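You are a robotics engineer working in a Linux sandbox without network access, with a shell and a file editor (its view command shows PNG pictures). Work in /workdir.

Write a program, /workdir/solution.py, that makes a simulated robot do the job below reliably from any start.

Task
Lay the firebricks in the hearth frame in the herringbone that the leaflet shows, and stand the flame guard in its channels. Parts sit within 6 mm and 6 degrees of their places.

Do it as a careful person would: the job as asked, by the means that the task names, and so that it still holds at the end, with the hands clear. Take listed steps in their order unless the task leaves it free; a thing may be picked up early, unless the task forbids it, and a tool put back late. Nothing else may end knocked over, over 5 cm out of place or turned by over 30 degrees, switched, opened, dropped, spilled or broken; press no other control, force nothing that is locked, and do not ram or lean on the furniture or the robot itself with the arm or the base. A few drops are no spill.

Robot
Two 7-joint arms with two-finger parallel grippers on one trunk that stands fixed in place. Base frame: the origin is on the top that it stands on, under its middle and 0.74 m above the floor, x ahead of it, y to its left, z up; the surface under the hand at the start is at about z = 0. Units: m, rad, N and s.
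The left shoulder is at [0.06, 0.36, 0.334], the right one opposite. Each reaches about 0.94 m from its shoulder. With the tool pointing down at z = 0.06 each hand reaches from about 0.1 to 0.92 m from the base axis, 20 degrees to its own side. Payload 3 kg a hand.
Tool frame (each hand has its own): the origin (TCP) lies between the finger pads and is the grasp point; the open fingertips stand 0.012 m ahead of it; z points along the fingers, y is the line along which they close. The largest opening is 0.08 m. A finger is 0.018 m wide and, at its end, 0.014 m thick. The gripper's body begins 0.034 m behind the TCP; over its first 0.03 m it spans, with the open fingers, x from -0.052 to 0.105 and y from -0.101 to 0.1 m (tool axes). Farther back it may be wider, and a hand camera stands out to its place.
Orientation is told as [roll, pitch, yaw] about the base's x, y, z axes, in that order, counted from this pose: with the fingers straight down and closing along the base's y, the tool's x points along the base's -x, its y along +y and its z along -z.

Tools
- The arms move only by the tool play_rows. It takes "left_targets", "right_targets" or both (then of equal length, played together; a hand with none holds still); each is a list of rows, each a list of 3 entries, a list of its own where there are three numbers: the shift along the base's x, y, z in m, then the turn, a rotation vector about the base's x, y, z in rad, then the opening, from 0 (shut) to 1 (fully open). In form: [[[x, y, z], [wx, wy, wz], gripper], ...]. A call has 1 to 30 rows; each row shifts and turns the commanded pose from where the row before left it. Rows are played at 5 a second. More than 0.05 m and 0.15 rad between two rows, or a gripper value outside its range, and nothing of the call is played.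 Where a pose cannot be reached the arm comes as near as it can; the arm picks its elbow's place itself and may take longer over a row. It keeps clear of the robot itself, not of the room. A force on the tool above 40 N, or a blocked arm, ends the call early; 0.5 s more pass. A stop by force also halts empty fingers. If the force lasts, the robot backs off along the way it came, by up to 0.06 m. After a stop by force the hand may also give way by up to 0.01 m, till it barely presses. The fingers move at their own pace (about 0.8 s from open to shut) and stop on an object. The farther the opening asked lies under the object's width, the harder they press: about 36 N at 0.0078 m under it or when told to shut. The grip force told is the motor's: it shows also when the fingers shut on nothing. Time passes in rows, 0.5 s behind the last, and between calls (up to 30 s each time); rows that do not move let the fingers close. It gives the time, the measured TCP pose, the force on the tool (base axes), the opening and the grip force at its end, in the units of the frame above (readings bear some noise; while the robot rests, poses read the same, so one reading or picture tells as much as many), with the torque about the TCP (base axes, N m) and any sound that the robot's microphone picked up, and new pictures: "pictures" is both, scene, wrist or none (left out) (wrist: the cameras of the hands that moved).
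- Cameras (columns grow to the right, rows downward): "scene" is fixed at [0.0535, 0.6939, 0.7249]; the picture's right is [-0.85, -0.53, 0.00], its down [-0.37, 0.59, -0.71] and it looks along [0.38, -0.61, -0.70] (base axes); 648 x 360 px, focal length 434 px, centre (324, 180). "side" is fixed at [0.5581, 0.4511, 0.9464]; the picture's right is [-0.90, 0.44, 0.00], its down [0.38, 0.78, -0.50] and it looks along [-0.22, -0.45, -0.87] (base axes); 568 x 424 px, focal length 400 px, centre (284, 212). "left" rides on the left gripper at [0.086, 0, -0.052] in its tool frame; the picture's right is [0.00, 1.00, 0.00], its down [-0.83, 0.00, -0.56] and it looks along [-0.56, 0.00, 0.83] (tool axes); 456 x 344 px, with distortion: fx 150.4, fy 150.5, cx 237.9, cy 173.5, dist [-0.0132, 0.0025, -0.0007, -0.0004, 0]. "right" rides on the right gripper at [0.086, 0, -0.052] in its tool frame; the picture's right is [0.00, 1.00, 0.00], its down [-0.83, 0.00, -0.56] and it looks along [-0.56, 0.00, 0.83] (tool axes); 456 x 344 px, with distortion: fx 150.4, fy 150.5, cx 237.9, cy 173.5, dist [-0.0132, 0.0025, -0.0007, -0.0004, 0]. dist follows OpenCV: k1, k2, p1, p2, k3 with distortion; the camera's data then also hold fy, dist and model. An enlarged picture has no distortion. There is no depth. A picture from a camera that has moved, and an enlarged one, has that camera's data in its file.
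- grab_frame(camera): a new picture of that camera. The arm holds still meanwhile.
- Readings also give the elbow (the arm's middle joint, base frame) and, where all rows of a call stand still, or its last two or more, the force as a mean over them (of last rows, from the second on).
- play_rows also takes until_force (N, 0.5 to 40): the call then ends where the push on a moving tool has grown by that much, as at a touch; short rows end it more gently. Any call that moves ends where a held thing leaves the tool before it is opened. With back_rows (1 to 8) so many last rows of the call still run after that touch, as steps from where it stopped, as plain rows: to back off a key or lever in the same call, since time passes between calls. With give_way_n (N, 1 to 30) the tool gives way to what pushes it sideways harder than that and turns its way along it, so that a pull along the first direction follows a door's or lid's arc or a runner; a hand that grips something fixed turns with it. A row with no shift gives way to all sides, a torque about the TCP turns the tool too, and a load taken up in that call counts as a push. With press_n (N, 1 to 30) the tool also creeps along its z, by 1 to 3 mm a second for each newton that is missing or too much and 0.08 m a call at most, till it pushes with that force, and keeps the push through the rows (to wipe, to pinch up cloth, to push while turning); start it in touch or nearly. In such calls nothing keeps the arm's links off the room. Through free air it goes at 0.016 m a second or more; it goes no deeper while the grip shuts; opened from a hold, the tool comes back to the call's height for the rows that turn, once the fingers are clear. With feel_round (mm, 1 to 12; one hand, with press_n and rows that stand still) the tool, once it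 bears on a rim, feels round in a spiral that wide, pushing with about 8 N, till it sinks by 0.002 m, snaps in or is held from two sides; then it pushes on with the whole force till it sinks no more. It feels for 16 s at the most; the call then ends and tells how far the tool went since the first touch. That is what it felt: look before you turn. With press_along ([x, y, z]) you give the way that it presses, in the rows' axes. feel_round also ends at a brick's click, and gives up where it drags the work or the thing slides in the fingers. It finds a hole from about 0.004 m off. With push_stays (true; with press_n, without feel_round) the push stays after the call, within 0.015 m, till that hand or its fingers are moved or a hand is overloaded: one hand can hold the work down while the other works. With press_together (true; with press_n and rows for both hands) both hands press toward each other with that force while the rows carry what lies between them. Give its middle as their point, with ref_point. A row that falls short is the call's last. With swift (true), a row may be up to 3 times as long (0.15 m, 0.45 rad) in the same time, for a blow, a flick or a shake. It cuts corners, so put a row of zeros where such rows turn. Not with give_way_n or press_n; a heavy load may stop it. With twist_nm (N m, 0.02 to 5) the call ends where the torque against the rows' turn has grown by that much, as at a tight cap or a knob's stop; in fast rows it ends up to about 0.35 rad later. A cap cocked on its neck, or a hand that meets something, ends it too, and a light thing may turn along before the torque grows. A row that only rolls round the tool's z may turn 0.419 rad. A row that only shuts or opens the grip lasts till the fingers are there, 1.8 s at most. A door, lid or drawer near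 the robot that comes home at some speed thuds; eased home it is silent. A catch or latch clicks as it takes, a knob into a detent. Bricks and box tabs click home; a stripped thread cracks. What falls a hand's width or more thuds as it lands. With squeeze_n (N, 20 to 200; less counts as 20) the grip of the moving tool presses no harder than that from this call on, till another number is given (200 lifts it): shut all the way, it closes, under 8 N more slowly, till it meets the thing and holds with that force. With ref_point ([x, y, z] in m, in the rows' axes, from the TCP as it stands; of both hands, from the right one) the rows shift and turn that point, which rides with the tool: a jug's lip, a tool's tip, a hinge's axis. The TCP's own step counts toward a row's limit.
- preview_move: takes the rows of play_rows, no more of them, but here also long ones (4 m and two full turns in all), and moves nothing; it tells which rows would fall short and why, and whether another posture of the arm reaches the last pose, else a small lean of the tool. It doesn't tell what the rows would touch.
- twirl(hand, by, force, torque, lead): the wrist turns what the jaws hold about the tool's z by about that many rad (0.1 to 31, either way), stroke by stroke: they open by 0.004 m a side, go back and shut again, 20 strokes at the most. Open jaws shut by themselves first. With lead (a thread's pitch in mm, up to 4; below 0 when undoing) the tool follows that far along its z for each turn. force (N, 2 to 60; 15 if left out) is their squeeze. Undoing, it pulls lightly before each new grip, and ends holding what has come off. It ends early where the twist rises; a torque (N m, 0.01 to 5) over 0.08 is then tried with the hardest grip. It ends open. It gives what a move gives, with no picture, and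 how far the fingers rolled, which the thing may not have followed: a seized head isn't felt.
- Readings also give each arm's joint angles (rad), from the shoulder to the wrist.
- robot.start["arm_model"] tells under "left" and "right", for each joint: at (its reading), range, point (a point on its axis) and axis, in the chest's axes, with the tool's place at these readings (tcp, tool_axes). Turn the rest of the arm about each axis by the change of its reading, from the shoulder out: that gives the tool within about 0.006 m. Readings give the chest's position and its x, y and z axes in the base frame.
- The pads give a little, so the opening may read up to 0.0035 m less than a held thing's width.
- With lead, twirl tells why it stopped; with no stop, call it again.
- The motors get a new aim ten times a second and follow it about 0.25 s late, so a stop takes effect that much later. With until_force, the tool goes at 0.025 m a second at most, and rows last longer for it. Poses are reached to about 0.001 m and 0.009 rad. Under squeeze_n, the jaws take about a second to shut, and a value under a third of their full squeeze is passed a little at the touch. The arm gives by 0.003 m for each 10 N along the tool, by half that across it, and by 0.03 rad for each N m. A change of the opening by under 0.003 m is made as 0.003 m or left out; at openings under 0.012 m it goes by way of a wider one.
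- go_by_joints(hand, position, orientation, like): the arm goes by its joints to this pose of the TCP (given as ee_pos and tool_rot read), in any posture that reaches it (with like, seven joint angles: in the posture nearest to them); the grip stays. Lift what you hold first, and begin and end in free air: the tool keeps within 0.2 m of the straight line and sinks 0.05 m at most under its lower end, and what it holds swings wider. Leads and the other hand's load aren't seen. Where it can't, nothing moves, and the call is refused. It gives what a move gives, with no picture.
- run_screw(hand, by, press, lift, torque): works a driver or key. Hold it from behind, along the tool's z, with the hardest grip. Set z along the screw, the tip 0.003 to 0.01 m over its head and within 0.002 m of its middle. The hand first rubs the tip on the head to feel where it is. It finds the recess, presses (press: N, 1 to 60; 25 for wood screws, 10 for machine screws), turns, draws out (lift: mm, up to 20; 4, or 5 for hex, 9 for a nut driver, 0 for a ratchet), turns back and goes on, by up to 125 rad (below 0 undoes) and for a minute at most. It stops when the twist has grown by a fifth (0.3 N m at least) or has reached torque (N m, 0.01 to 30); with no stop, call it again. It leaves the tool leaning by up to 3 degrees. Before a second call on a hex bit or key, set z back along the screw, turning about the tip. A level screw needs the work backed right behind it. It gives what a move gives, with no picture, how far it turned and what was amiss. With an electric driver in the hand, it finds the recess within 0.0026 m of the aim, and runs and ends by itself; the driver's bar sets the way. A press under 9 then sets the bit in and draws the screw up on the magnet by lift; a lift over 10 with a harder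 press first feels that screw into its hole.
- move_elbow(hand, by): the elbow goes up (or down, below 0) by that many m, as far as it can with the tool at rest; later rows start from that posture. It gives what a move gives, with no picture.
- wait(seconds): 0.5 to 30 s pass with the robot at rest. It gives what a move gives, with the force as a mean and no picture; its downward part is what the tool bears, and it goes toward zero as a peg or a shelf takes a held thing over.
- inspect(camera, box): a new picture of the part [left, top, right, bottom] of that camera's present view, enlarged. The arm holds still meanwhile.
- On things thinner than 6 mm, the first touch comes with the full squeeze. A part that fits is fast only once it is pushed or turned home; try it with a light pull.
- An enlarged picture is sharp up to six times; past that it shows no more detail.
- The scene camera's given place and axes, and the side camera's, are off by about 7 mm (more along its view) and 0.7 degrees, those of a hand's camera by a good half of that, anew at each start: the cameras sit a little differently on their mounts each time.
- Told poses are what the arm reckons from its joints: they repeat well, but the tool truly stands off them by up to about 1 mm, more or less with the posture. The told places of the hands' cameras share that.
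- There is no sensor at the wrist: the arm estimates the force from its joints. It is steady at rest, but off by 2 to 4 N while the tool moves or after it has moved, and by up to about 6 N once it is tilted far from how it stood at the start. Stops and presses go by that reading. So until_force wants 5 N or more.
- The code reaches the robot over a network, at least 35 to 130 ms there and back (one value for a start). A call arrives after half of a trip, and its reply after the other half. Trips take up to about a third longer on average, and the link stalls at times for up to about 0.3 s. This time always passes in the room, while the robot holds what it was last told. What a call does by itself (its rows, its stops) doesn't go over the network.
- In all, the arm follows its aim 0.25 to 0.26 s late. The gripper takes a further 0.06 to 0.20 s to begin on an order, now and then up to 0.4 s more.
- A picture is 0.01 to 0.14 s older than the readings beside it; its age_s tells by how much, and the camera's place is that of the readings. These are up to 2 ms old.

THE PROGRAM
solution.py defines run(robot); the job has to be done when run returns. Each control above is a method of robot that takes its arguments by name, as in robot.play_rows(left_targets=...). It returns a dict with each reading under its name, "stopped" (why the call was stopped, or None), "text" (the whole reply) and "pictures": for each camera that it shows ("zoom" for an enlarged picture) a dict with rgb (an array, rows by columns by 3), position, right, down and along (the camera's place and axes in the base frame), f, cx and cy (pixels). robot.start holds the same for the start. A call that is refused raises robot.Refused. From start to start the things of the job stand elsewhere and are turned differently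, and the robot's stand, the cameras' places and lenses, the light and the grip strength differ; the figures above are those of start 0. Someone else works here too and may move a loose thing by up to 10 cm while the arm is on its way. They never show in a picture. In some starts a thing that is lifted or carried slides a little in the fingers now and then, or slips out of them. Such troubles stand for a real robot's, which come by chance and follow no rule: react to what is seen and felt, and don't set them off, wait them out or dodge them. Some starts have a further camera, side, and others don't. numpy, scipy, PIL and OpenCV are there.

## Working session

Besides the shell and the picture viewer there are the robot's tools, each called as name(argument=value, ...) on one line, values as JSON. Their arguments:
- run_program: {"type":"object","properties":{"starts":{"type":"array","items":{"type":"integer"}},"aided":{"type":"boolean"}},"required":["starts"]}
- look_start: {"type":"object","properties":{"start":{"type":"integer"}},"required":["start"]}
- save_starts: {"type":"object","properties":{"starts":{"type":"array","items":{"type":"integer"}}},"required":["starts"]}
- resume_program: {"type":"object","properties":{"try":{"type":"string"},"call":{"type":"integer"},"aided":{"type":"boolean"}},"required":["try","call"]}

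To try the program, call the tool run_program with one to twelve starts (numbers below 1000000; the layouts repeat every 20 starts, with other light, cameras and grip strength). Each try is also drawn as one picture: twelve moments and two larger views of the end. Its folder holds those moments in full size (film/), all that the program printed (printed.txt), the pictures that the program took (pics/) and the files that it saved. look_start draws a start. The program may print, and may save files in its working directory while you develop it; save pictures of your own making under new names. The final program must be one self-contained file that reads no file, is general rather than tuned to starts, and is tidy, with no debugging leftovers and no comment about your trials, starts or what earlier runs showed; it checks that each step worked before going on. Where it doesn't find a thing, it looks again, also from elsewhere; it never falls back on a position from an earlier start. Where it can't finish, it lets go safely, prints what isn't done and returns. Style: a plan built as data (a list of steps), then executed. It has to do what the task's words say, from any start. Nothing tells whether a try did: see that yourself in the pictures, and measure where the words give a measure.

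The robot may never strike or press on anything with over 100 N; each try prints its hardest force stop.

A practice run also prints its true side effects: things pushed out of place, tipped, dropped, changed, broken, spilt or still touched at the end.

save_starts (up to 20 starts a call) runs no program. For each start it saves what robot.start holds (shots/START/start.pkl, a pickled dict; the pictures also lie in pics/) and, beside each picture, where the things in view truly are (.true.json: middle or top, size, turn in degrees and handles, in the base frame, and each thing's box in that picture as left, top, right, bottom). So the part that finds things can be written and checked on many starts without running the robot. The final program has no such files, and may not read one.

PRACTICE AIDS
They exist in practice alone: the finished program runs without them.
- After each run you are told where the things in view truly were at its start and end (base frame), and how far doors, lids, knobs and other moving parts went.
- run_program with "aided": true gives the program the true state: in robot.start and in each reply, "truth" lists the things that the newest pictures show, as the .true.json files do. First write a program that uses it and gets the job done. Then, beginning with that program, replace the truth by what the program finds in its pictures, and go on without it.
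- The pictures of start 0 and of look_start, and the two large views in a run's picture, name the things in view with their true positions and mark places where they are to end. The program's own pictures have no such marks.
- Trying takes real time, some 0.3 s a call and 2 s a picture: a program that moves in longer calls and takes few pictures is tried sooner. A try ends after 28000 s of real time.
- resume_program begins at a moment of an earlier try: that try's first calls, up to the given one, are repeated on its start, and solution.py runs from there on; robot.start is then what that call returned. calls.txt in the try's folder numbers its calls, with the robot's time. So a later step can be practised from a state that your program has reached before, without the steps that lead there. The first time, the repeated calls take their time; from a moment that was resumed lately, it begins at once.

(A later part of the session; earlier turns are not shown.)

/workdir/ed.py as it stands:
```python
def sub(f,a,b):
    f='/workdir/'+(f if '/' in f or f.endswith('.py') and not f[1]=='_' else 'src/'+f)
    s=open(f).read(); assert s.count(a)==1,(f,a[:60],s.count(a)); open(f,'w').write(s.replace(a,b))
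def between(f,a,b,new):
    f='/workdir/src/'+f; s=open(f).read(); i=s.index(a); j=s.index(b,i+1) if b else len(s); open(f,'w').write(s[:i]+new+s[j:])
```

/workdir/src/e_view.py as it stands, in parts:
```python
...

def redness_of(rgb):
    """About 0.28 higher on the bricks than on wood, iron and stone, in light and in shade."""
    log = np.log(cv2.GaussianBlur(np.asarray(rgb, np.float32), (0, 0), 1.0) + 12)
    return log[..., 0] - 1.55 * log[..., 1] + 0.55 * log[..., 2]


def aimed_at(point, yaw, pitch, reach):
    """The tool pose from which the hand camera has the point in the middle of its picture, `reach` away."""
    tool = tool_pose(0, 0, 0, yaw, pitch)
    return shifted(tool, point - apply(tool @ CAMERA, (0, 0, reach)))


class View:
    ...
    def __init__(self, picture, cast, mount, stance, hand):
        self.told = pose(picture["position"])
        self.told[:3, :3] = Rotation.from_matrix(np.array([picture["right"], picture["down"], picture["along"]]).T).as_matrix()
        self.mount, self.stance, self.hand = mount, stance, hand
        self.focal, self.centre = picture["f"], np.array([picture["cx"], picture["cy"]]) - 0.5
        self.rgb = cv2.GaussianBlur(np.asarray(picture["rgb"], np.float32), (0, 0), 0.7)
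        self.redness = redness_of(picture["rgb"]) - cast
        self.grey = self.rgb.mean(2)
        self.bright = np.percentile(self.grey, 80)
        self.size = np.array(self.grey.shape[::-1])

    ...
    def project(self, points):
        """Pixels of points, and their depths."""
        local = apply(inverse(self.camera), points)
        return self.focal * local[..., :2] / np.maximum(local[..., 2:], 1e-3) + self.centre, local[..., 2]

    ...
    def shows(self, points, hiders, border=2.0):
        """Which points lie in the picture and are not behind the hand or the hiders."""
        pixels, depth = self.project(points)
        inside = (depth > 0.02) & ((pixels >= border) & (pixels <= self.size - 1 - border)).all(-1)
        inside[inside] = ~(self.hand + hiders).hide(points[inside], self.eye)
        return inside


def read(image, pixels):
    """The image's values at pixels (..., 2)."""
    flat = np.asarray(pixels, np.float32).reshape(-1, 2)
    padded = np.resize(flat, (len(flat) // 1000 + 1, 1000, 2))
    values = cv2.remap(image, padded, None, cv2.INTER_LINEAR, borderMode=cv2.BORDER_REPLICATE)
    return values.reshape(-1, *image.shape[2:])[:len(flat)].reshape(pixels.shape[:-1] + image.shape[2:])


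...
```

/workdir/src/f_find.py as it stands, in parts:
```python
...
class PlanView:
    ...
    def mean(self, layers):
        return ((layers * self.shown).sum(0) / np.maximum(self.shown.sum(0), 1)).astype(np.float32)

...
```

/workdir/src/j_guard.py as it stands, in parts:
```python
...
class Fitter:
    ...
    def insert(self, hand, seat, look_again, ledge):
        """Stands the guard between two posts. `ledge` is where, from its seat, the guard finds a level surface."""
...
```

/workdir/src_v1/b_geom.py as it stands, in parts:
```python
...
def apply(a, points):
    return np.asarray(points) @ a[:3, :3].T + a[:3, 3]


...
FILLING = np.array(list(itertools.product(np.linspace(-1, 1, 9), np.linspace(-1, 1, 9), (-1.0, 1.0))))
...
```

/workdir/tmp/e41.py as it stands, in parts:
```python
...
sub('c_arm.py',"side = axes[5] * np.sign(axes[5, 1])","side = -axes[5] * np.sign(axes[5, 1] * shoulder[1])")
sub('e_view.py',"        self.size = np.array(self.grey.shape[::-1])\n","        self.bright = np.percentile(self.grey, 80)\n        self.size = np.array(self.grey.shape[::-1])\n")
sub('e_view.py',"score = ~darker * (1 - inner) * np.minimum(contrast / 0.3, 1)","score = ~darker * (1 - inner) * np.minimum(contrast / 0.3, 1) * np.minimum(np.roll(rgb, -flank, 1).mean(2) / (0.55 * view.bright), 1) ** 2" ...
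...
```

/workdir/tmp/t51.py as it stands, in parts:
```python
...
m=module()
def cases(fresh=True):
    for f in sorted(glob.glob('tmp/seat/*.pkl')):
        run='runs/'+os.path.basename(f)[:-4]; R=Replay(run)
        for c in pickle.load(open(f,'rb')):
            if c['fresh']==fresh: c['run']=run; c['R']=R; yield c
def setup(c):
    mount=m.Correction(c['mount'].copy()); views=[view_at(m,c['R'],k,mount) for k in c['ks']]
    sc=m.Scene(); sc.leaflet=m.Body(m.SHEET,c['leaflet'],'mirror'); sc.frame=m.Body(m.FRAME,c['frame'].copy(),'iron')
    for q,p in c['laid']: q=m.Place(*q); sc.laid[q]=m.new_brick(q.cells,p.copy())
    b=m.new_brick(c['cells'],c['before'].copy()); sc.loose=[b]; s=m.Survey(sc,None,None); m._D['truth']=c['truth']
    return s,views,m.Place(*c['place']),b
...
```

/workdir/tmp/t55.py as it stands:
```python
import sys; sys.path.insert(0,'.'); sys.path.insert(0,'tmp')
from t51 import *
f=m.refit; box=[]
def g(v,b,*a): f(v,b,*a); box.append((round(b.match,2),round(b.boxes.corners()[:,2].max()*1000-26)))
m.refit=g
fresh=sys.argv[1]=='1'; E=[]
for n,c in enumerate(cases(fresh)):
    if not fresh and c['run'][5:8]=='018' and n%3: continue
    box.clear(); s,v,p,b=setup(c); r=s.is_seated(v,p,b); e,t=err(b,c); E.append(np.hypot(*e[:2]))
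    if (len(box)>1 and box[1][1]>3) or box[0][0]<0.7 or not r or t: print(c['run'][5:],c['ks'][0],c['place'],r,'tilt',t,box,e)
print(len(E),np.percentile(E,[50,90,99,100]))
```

View /workdir/tmp/m.png

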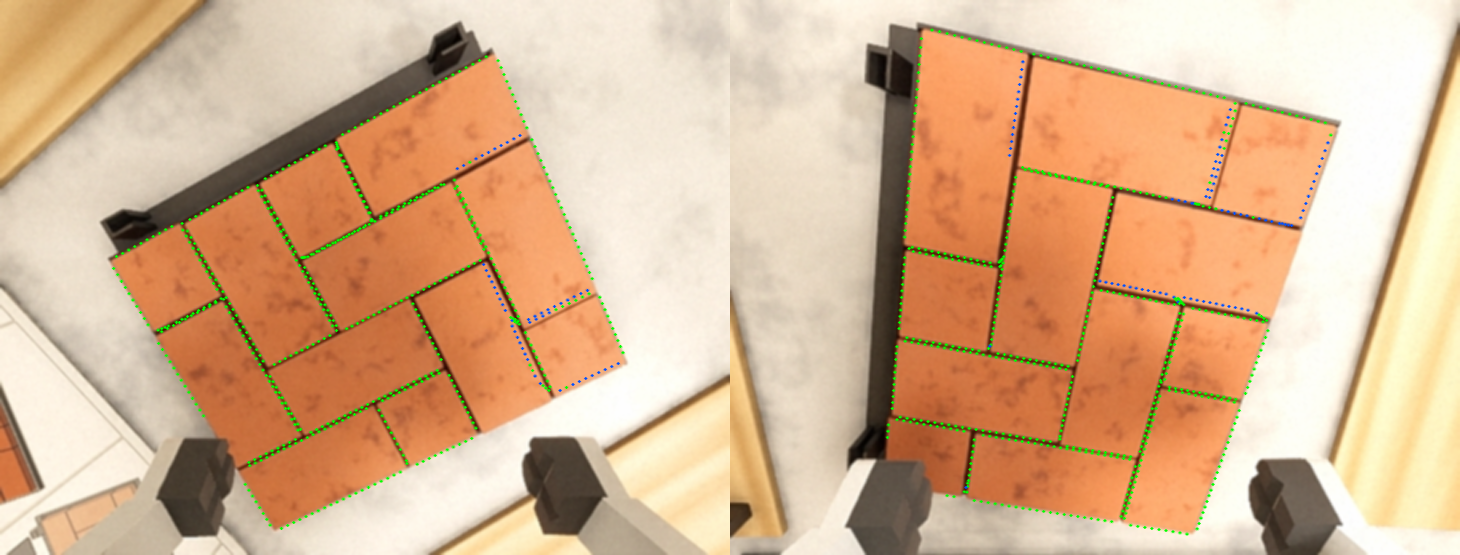

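```bash
cd /workdir && cat > tmp/t65.py <<'E'
import sys; sys.path.insert(0,'.'); sys.path.insert(0,'tmp')
from t51 import *
np.set_printoptions(precision=2,suppress=True,linewidth=200)
seen=set(); A=[];N=[]
for c in cases(False):
    key=(c['run'],c['ks'][0])
    if key in seen or len(c['laid'])<5: continue
    seen.add(key); s,v,p,b=setup(c)
    for x in v[1::2]:
        for br in s.scene.laid.values():
            top=m.apply(br.pose,m.FILLING[m.FILLING[:,2]>0]*(br.half-(0.005,0.005,-0.0003))); top=top[x.shows(top,s.scene.leaflet.boxes)]
            if len(top): U=x.project(top)[0]; A.append(np.c_[m.read(x.rgb,U),m.read(x.redness,U),np.full(len(U),'36' in c['run'])])
        d=m.cv2.dilate((x.redness>0.08).astype(np.uint8),np.ones((7,7)))==0
        N.append(np.c_[x.rgb[d][::50],x.redness[d][::50]])
A=np.concatenate(A); N=np.concatenate(N)
for lo,hi in ((0,100),(100,150),(150,190),(190,215),(215,230),(230,240),(240,248),(248,256)):
    w=(A[:,0]>=lo)&(A[:,0]<hi); n=(N[:,0]>=lo)&(N[:,0]<hi)
    if w.any(): print(lo,hi,w.sum(),A[w,:3].mean(0).round(),np.percentile(A[w,3],[1,10,50,90]),'other',np.percentile(N[n,3],[50,90,99]))
E
python tmp/t65.py
```

```text
0 100 2043 [93. 44. 23.] [0.33 0.34 0.35 0.37] other [0.02 0.04 0.06]
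100 150 33850 [129.  66.  38.] [0.27 0.3  0.33 0.35] other [-0.    0.01  0.03]
150 190 27207 [169.  95.  57.] [0.22 0.24 0.28 0.31] other [-0.01  0.    0.01]
190 215 10722 [202. 117.  70.] [0.2  0.22 0.25 0.28] other [-0.01  0.    0.01]
215 230 3938 [222. 132.  78.] [0.19 0.2  0.22 0.26] other [-0.01 -0.    0.01]
230 240 1597 [235. 142.  85.] [0.16 0.18 0.21 0.25] other [-0.01 -0.    0.01]
240 248 1123 [244. 152.  94.] [0.15 0.16 0.2  0.23] other [-0.01 -0.    0.01]
248 256 1788 [253. 167. 107.] [0.08 0.11 0.15 0.2 ] other [-0.03 -0.01  0.04]
```

```bash
cd /workdir && export OMP_NUM_THREADS=1 OPENBLAS_NUM_THREADS=1; python - <<'E'
from ed import *
between('e_view.py','def redness_of(','def aimed_at(','''def redness_of(rgb, cast=0.0):
    """About 0.28 higher on the bricks than on wood, iron and stone: in shade, and in light so bright that it bleaches them."""
    red, green, blue = cv2.split(cv2.GaussianBlur(np.asarray(rgb, np.float32), (0, 0), 1.0) + 12)
    bleached = np.clip((green - 117) / 80, 0, 1.4) * np.clip(4 - 5 * blue / red, 0, 1)
    return (np.log(red) - 1.55 * np.log(green) + 0.55 * np.log(blue) - cast) * (1 + bleached)


''')
sub('e_view.py','redness_of(picture["rgb"]) - cast','redness_of(picture["rgb"], cast)')
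E
python tmp/t65.py | tail -4;  (python tmp/t55.py 1 > tmp/a.log & python tmp/t55.py 0 > tmp/b.log; wait); cat tmp/a.log tmp/b.log
```

```text
215 230 3938 [222. 132.  78.] [0.26 0.27 0.3  0.32] other [-0.01 -0.    0.  ]
230 240 1597 [235. 142.  85.] [0.26 0.27 0.31 0.34] other [-0.01 -0.    0.  ]
240 248 1123 [244. 152.  94.] [0.26 0.27 0.3  0.34] other [-0.01 -0.    0.  ]
248 256 1788 [253. 167. 107.] [0.16 0.2  0.27 0.31] other [-0.03 -0.01  0.  ]
018_start27 218 (4, 1, 1, 2) True tilt 10 [(0.84, 1), (0.93, 8)] [ 0.6 -0.7 -4. ]
020_start36 34 (1, 1, 2, 1) True tilt 0 [(0.93, 0), (0.99, 9)] [0.5 1.  0.3]
020_start36 60 (4, 0, 1, 1) True tilt 0 [(0.76, 0), (0.79, 6)] [0.6 2.1 0.1]
020_start36 116 (1, 1, 2, 1) True tilt 0 [(0.92, 0), (0.99, 8)] [0.3 1.2 0.2]
020_start36 244 (4, 0, 1, 1) False tilt 0 [(0.7, 0), (0.81, 1)] [1.1 2.2 0. ]
020_start36 244 (1, 1, 2, 1) True tilt 0 [(0.93, 0), (0.99, 9)] [ 0.5  1.1 -0.1]
020_start36 270 (1, 1, 2, 1) True tilt 0 [(0.92, 0), (0.99, 9)] [ 0.5  1.2 -0. ]
119 [1.1 2.1 2.6 3.4]
020_start36 34 (1, 1, 2, 1) True tilt 0 [(0.93, 0), (0.99, 9)] [0.5 1.  0.3]
020_start36 60 (1, 1, 2, 1) True tilt 0 [(0.93, 0), (1.0, 10)] [0.5 1.  0.1]
020_start36 116 (1, 1, 2, 1) True tilt 0 [(0.92, 0), (0.99, 8)] [0.4 1.2 0.2]
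020_start36 244 (1, 1, 2, 1) True tilt 0 [(0.93, 0), (0.99, 9)] [ 0.5  1.1 -0.1]
346 [1.  1.8 2.8 3.4]
```

```bash
cd /workdir; wc -l src/*.py; cat src/a_head.py src/b_geom.py src/c_arm.py src/d_things.py
```

```text
   28 src/a_head.py
  145 src/b_geom.py
  159 src/c_arm.py
  111 src/d_things.py
  211 src/e_view.py
  199 src/f_find.py
  305 src/g_hand.py
  206 src/h_survey.py
  280 src/i_bricks.py
  106 src/j_guard.py
   86 src/k_run.py
 1836 total
"""Lays the firebricks in the hearth frame as the leaflet shows and stands the flame guard in its channels.

The job is a list of steps (see make_plan), which run() works through. All things are found with
the two hand cameras: a coarse search in a plan view, then a fit of their edges. Lengths are in
metres, angles in radians, and a pose is a 4 x 4 matrix in the base frame.
"""
import itertools
from collections.abc import Callable
from contextlib import suppress
from dataclasses import dataclass, field
from functools import partial

import cv2
import numpy as np
from scipy.spatial.transform import Rotation

HANDS = ("left", "right")
UP = np.array([0.0, 0.0, 1.0])


class Trouble(Exception):
    """A step did not work out."""


class Touch(Trouble):
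    """A move was ended by a force."""


# ---------------------------------------------------------------------------------- geometry

def pose(position=(0, 0, 0), turn=(0, 0, 0)):
    """The pose with this position and rotation vector."""
    result = np.eye(4)
    result[:3, :3] = cv2.Rodrigues(np.array(turn, float))[0]
    result[:3, 3] = position
    return result


def flat_pose(x, y, z, yaw=0.0):
    return pose((x, y, z), (0, 0, yaw))


def shifted(a, by):
    return pose(by) @ a


def raised(a, by):
    return shifted(a, by * UP)


def inverse(a):
    result = np.eye(4)
    result[:3, :3] = a[:3, :3].T
    result[:3, 3] = -a[:3, :3].T @ a[:3, 3]
    return result


def tidy(a):
    """The pose without the rounding errors that products pile up."""
    return pose(a[:3, 3], Rotation.from_matrix(a[:3, :3]).as_rotvec())


def apply(a, points):
    return np.asarray(points) @ a[:3, :3].T + a[:3, 3]


def turn_between(a, b):
    """The rotation vector, in base axes, that takes pose a to pose b."""
    return Rotation.from_matrix(b[:3, :3] @ a[:3, :3].T).as_rotvec()


def angle(a, b):
    return float(np.linalg.norm(turn_between(a, b)))


def distance(a, b):
    return float(np.linalg.norm(a[:3, 3] - b[:3, 3]))


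def yaw_of(a):
    return float(np.arctan2(a[1, 0], a[0, 0]))


def tilt_of(a):
    return float(np.arccos(min(1.0, abs(a[2, 2]))))


def levelled(a):
    return flat_pose(*a[:3, 3], yaw_of(a))


def wrap(angle, period=2 * np.pi):
    return (angle + period / 2) % period - period / 2


def unit(v):
    return v / np.linalg.norm(v, axis=-1, keepdims=True)


FINGERS_DOWN = pose(turn=(0, np.pi, 0))
CORNERS = np.array(list(itertools.product((-1.0, 1.0), repeat=3)))
FILLING = np.array(list(itertools.product(np.linspace(-1, 1, 9), np.linspace(-1, 1, 9), (-1.0, 1.0))))


def tool_pose(x, y, z, yaw=0.0, pitch=0.0):
    """A tool pose; a positive pitch turns the hand camera toward straight down."""
    return flat_pose(x, y, z, yaw) @ pose(turn=(0, pitch, 0)) @ FINGERS_DOWN


class Boxes:
    """A set of oriented boxes."""

    def __init__(self, poses=(), halves=()):
        self.poses = np.array(poses, float).reshape(-1, 4, 4)
        self.halves = np.array(halves, float).reshape(-1, 3)

    @classmethod
    def spanning(cls, *spans):
        """Boxes from spans (x0, x1, y0, y1, z0, z1)."""
        spans = np.array(spans, float).reshape(-1, 3, 2)
        return cls([pose(s.mean(1)) for s in spans], np.abs(spans[..., 1] - spans[..., 0]) / 2)

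    def __len__(self):
        return len(self.poses)

    def __add__(self, other):
        return Boxes(np.concatenate([self.poses, other.poses]), np.concatenate([self.halves, other.halves]))

    def at(self, a):
        return Boxes(a @ self.poses, self.halves)

    def grown(self, by):
        return Boxes(self.poses, self.halves + by)

    def corners(self):
        return np.concatenate([apply(a, CORNERS * half) for a, half in zip(self.poses, self.halves)])

    def local(self, points):
        """Points (..., 3) in the axes of each box: (..., box, 3)."""
        return np.einsum("...bi,bij->...bj", points[..., None, :] - self.poses[:, :3, 3], self.poses[:, :3, :3])

    def distance_to(self, points):
        """The signed distance from each point to the nearest box."""
        if not len(self):
            return np.ones(points.shape[:-1])
        over = np.abs(self.local(points)) - self.halves
        return (np.linalg.norm(np.maximum(over, 0), axis=-1) + np.minimum(over.max(-1), 0)).min(-1)

    def gap_to(self, other):
        """The smallest gap between the two sets along a separating axis; negative where they overlap."""
        if not len(self) or not len(other):
            return 1.0
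        a, b = np.broadcast_arrays(self.poses[:, None, :3, :3].swapaxes(2, 3), other.poses[None, :, :3, :3].swapaxes(2, 3))
        crossed = np.cross(a[:, :, :, None], b[:, :, None]).reshape(len(self), len(other), 9, 3)
        axes = np.concatenate([a, b, crossed], 2)
        length = np.linalg.norm(axes, axis=-1)
        between = other.poses[None, :, :3, 3] - self.poses[:, None, :3, 3]
        gap = (np.abs(axes @ between[..., None]) - np.abs(axes @ a.swapaxes(2, 3)) @ self.halves[:, None, :, None]
               - np.abs(axes @ b.swapaxes(2, 3)) @ other.halves[None, :, :, None])[..., 0]
        return float(np.where(length > 1e-3, gap / np.maximum(length, 1e-3), -1.0).max(-1).min())

    def hide(self, points, eye):
        """Which of the points are hidden from the eye by a box."""
        hidden = np.zeros(len(points), bool)
        for chunk in np.array_split(np.arange(len(points)), len(points) // 4000 + 1):
            start = self.local(eye)[..., None]
            way = self.poses[:, :3, :3].swapaxes(1, 2) @ (points[chunk] - eye).T + 1e-12
            low, high = (-self.halves[..., None] - start) / way, (self.halves[..., None] - start) / way
            enter, leave = np.minimum(low, high).max(1), np.maximum(low, high).min(1)
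            hidden[chunk] = ((enter < leave) & (leave > 0) & (enter < 1)).any(0)
        return hidden


# ---------------------------------------------------------------------------------- the arms

FINGERTIP = 0.012
MAX_OPENING = 0.08
HAND_BODY = Boxes.spanning((-0.021, 0.021, -0.101, 0.101, -0.060, -0.034), (-0.031, 0.031, -0.103, 0.103, -0.105, -0.060),
                           (-0.052, -0.028, -0.022, 0.022, -0.090, -0.040), (0.030, 0.080, -0.012, 0.012, -0.105, -0.060),
                           (0.072, 0.112, -0.022, 0.022, -0.088, -0.044))


def finger_boxes(opening):
    """The pads and the shanks of the fingers, in the tool frame."""
    y = opening / 2
    return Boxes.spanning(*[span for s in (-1, 1) for span in (
        (-0.009, 0.009, s * y, s * (y + 0.014), -0.009, FINGERTIP),
        (-0.011, 0.011, s * (y + 0.003), s * (y + 0.027), -0.034, -0.009))])


def spin(axis, angles):
    """Rotation matrices about one axis."""
    cross = np.cross(np.eye(3), axis)
    angles = np.asarray(angles)[..., None, None]
    return np.eye(3) + np.sin(angles) * cross + (1 - np.cos(angles)) * (cross @ cross)


def angle_about(axis, a, b):
    """The turn about the axis that takes vectors a to vectors b."""
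    a, b = a - (a @ axis)[..., None] * axis, b - (b @ axis)[..., None] * axis
    return np.arctan2(np.cross(a, b) @ axis, (a * b).sum(-1))


def two_turns(first, second, a, b, sign):
    """Angles about two perpendicular axes with spin(first) spin(second) a = b; NaN where there are none."""
    rest = (a * a).sum(-1) - (b @ first) ** 2 - (a @ second) ** 2
    rest = sign * np.sqrt(np.where(rest >= 0, rest, np.nan))
    middle = (b @ first)[..., None] * first + (a @ second)[..., None] * second + rest[..., None] * np.cross(first, second)
    return angle_about(first, middle, b), angle_about(second, a, middle)


class Arm:
    """Kinematics of one arm with a spherical shoulder, and its links as strings of balls."""

    def __init__(self, model, chest):
        self.rest = np.array(model["at"])
        self.low, self.high = np.array(model["range"]).T
        self.points = apply(chest, model["point"])
        self.axes = unit(np.array(model["axis"]) @ chest[:3, :3].T)
        tool = pose(model["tcp"])
        tool[:3, :3] = Rotation.from_matrix(np.array(model["tool_axes"]).T).as_matrix()
        self.tool = chest @ tool
        self.shoulder = self.points[0]
        self.links, self.centres, self.radii = self._balls()

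    def _balls(self):
        shoulder, _, upper, elbow, wrist, _, flange = self.points
        axes, ahead = self.axes, self.tool[:3, 2]
        forearm = axes[4] * np.sign(axes[4] @ (wrist - elbow))
        root = wrist - forearm * (forearm @ (wrist - elbow))
        side = -axes[5] * np.sign(axes[5, 1] * shoulder[1])
        head = flange + ahead * (ahead @ (wrist - flange))
        tcp, across, camera = self.tool[:3, 3], self.tool[:3, 1], self.tool[:3, 0]
        strings = [(0, shoulder - 0.30 * UP, shoulder - 0.22 * UP, 0.075, 3), (0, shoulder - 0.18 * UP, shoulder - 0.06 * UP, 0.062, 4),
                   (1, shoulder - 0.07 * axes[1], shoulder + 0.07 * axes[1], 0.062, 3),
                   (2, shoulder + 0.25 * (upper - shoulder), shoulder + 0.8 * (upper - shoulder), 0.064, 4),
                   (3, elbow - 0.072 * axes[3], elbow + 0.072 * axes[3], 0.062, 3),
                   (4, root + 0.06 * forearm, root + 0.17 * forearm, 0.062, 3),
                   (5, root + 0.22 * forearm + 0.05 * side, wrist + 0.075 * side, 0.045, 4),
                   (6, wrist, head - 0.01 * ahead, 0.058, 3), (7, head + 0.05 * ahead, head + 0.085 * ahead, 0.052, 2),
                   (8, tcp - 0.068 * ahead - 0.075 * across, tcp - 0.068 * ahead + 0.075 * across, 0.04, 5),
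                   (8, tcp - 0.066 * ahead - 0.03 * camera, tcp - 0.066 * ahead + 0.09 * camera, 0.03, 4),
                   (8, tcp - 0.008 * ahead - 0.04 * across, tcp - 0.008 * ahead + 0.04 * across, 0.02, 3)]
        balls = [(link, a + t * (b - a), radius) for link, a, b, radius, count in strings for t in np.linspace(0, 1, count)]
        return (np.array(column) for column in zip(*balls))

    def _motions(self, joints):
        """How each link has moved from the rest posture: (..., link, 4, 4)."""
        motion = np.broadcast_to(np.eye(4), joints.shape[:-1] + (4, 4))
        motions = [motion]
        for k in range(7):
            step = np.array(motions[0])
            step[..., :3, :3] = spin(self.axes[k], joints[..., k] - self.rest[k])
            step[..., :3, 3] = self.points[k] - step[..., :3, :3] @ self.points[k]
            motion = motion @ step
            motions.append(motion)
        return np.stack(motions + [motion], -3)

    def forward(self, joints):
        return self._motions(np.asarray(joints))[..., 7, :, :] @ self.tool

    def balls(self, joints):
        motions = self._motions(np.asarray(joints))[..., self.links, :, :]
        return (motions[..., :3, :3] @ self.centres[..., None])[..., 0] + motions[..., :3, 3]

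    def postures(self, target, margin=0.06):
        """All sets of joint angles that reach the target, for a range of angles of the last joint."""
        axes, shoulder, elbow, wrist, flange = self.axes, *self.points[[0, 3, 4, 6]]
        last = np.linspace(self.low[6] + margin, self.high[6] - margin, 72) - self.rest[6]
        whole = target @ inverse(self.tool)
        undo = spin(axes[6], -last)
        turn = whole[:3, :3] @ undo
        reach = apply(whole, undo @ (wrist - flange) + flange) - shoulder
        fore, back = (v - (v @ axes[3]) * axes[3] for v in (wrist - elbow, shoulder - elbow))
        cosine = (fore @ fore + back @ back - (reach ** 2).sum(-1)) / (2 * np.linalg.norm(fore) * np.linalg.norm(back))
        folded = angle_about(axes[3], fore, back)
        bend = folded - np.sign(folded) * np.arccos(np.where(np.abs(cosine) <= 1, cosine, np.nan))
        bent = spin(axes[3], bend)
        seen_from_forearm = (wrist - elbow) + (elbow - shoulder) @ bent
        seen_from_hand = (reach[:, None] @ turn)[:, 0]
        branches = []
        for wrist_sign, shoulder_sign in itertools.product((1, -1), repeat=2):
            fifth, sixth = two_turns(axes[4], axes[5], seen_from_hand, seen_from_forearm, wrist_sign)
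            inner = turn @ spin(axes[5], -sixth) @ spin(axes[4], -fifth) @ bent.swapaxes(1, 2)
            first, second = two_turns(axes[0], axes[1], axes[2], inner @ axes[2], shoulder_sign)
            third = angle_about(axes[2], axes[1], spin(axes[1], -second) @ spin(axes[0], -first) @ inner @ axes[1])
            branches.append(np.stack([first, second, third, bend, fifth, sixth, last], -1))
        middle = (self.low + self.high) / 2
        joints = middle + wrap(np.array(branches) + self.rest - middle)
        return joints[((joints >= self.low + margin - 1e-6) & (joints <= self.high - margin + 1e-6)).all(-1)]

    def track(self, joints, poses, margin=0.05):
        """The postures in which the arm would follow the poses with the least motion; None where a joint ends."""
        postures = []
        for target in poses:
            for _ in range(12):
                motions = self._motions(joints)
                tool = motions[7] @ self.tool
                miss = np.r_[target[:3, 3] - tool[:3, 3], 0.3 * turn_between(tool, target)]
                if np.linalg.norm(miss) < 0.0005:
                    break
                axes = (motions[:7, :3, :3] @ self.axes[..., None])[..., 0]
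                points = (motions[:7, :3, :3] @ self.points[..., None])[..., 0] + motions[:7, :3, 3]
                effect = np.c_[np.cross(axes, tool[:3, 3] - points), 0.3 * axes].T
                for _ in range(2):
                    step = effect.T @ np.linalg.solve(effect @ effect.T + 2e-5 * np.eye(6), miss)
                    step *= min(1.0, 0.25 / np.abs(step).max())
                    effect[:, (joints + step < self.low + margin) | (joints + step > self.high - margin)] = 0
                joints = joints + step
            else:
                return None
            postures.append(joints)
        return np.array(postures)

    def own_gap(self, joints, balls):
        """The gap between the arm's outer links and its own base and upper arm."""
        inner, outer = self.links <= 2, (self.links >= 5) & (self.links <= 7)
        gaps = (np.linalg.norm(balls[..., inner, None, :] - balls[..., None, outer, :], axis=-1)
                - self.radii[inner, None] - self.radii[outer]).min((-1, -2))
        tool = self.forward(joints)
        local = (balls[..., inner, :] - tool[..., None, :3, 3]) @ tool[..., :3, :3]
        return np.minimum(gaps, (HAND_BODY.distance_to(local) - self.radii[inner]).min(-1))

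    def gap_to_balls(self, joints, balls, centres, radii):
        """The gap between this arm and the balls of the other one."""
        links = self.links <= 7
        gaps = (np.linalg.norm(balls[..., links, None, :] - centres, axis=-1) - self.radii[links, None] - radii).min((-1, -2))
        tool = self.forward(joints)
        local = (centres - tool[..., None, :3, 3]) @ tool[..., :3, :3]
        return np.minimum(gaps, (HAND_BODY.distance_to(local) - radii).min(-1))


# ---------------------------------------------------------------------------------- the things

CELL, COLUMNS, ROWS = 0.050, 5, 4
BRICKS = {2: 8, 1: 4}                       # how many there are of each length in cells
HALF_HEIGHT = 0.011
BOARD_TOP = 0.008
INSIDE = np.array([0.126, 0.101])           # half the room within the frame's rim
FLOOR = 0.004                               # top of the frame's plate
SEAT = FLOOR + HALF_HEIGHT
POST_HEIGHT = 0.026
CHANNEL_Y = 0.115
POSTS = Boxes.spanning((-0.114, -0.098, -0.0053, 0.0053, 0, POST_HEIGHT), (0.098, 0.114, -0.0053, 0.0053, 0, POST_HEIGHT))
RIM = Boxes.spanning(*[span for s in (-1, 1) for x, y, more, z in ((0.126, 0.101, 0.003, (FLOOR, 0.013)), (0.128, 0.103, 0.002, (0.013, 0.016)))
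                       for span in ((s * x, s * (x + more), -y - more, y + more, *z), (-x - more, x + more, s * y, s * (y + more), *z))])
FRAME = Boxes.spanning((-0.1295, 0.1295, -0.1045, 0.1225, 0, FLOOR)) + RIM + POSTS.at(pose((0, CHANNEL_Y, FLOOR)))
GUARD = Boxes.spanning((-0.110, 0.110, -0.0015, 0.0015, -0.030, 0.030))
GUARD_IN_POSTS = pose((0, 0, 0.030))
GUARD_IN_FRAME = pose((0, CHANNEL_Y, FLOOR)) @ GUARD_IN_POSTS
LEAFLET_LEAN = pose((0, 0, 0.003), (0, 0.53, 0))
SHEET = Boxes.spanning((0, 0.002, -0.210, 0.210, 0, 0.300)).at(LEAFLET_LEAN)
LEAFLET = Boxes.spanning((-0.003, 0.05, -0.215, 0.215, 0, 0.305)).at(LEAFLET_LEAN)              # with its prop, and room to spare
PANEL = apply(LEAFLET_LEAN, [(0, y, z) for z in (0.025, 0.095) for y in (-0.1072, -0.195)])     # the plan of the hearth
TABLE = Boxes.spanning((-0.1, 1, -1, 1, -0.1, BOARD_TOP))
SIDE_WALL, BACK_WALL = Boxes.spanning((-0.5, 1, -0.3, 0, 0, 1.5)), Boxes.spanning((0.18, 0.5, -1, 1, 0, 1.5))    # the latter from the leaflet
NEAREST_WALL = -0.53                        # until it has looked round, the right arm keeps inside this y
TRUNK = Boxes.spanning((-0.12, 0.085, -0.05, 0.05, 0, 0.2), (-0.04, 0.04, -0.04, 0.04, 0.2, 0.6))


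@dataclass(eq=False)
class Body:
    """A rigid thing made of boxes. `finish` is "clay", "iron" or "mirror"; `match` and `seen` come from its last fit."""
    shape: Boxes
    pose: np.ndarray
    finish: str
    match: float = 0.0
    seen: int = 0

    @property
    def boxes(self):
        return self.shape.at(self.pose)

    @property
    def half(self):
        return self.shape.halves[0]

    @property
    def cells(self):
        return int(round(2 * self.half[0] / CELL))

    @property
    def position(self):
        return self.pose[:3, 3]


def new_brick(cells, at):
    return Body(Boxes([np.eye(4)], [(cells * CELL / 2 - 0.0005, CELL / 2 - 0.0005, HALF_HEIGHT)]), at, "clay")


def half_turns(body):
    """The turns about its upright that leave a brick or the guard looking the same."""
    count = 4 if body.cells == 1 else 2
    return [flat_pose(0, 0, 0, 2 * np.pi * k / count) for k in range(count)]


def boxes_of(bodies):
    return sum((body.boxes for body in bodies), Boxes())


@dataclass(frozen=True)
class Place:
    """The cells of one brick. Seen with the channels at the back, columns count from the left and rows from the front."""
    column: int
    row: int
    columns: int
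    rows: int

    @property
    def cells(self):
        return self.columns * self.rows

    @property
    def half(self):
        return np.array([self.columns, self.rows]) * CELL / 2

    @property
    def centre(self):
        return np.array([self.column - COLUMNS / 2, self.row - ROWS / 2]) * CELL + self.half

    @property
    def pose(self):
        return flat_pose(*self.centre, SEAT, np.pi / 2 * (self.rows > 1))

    def borders(self, other, axis, sign):
        """Whether the other place adjoins this one on that side."""
        apart, reach = other.centre - self.centre, self.half + other.half
        return abs(sign * apart[axis] - reach[axis]) < 0.001 and abs(apart[1 - axis]) < reach[1 - axis] - 0.001

    def __str__(self):
        return f"the {'long' if self.cells == 2 else 'square'} brick at column {self.column + 1}, row {self.row + 1}"


def laying_order(places):
    """Row by row from the front, as in the leaflet; within a row away from the bricks that are already there."""
    order, rest = [], list(places)
    while rest:
        order.append(min(rest, key=lambda place: (
            place.row, *(not any(place.borders(other, 0, sign) for other in order) for sign in (-1, 1)), place.column)))
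        rest.remove(order[-1])
    return order
```

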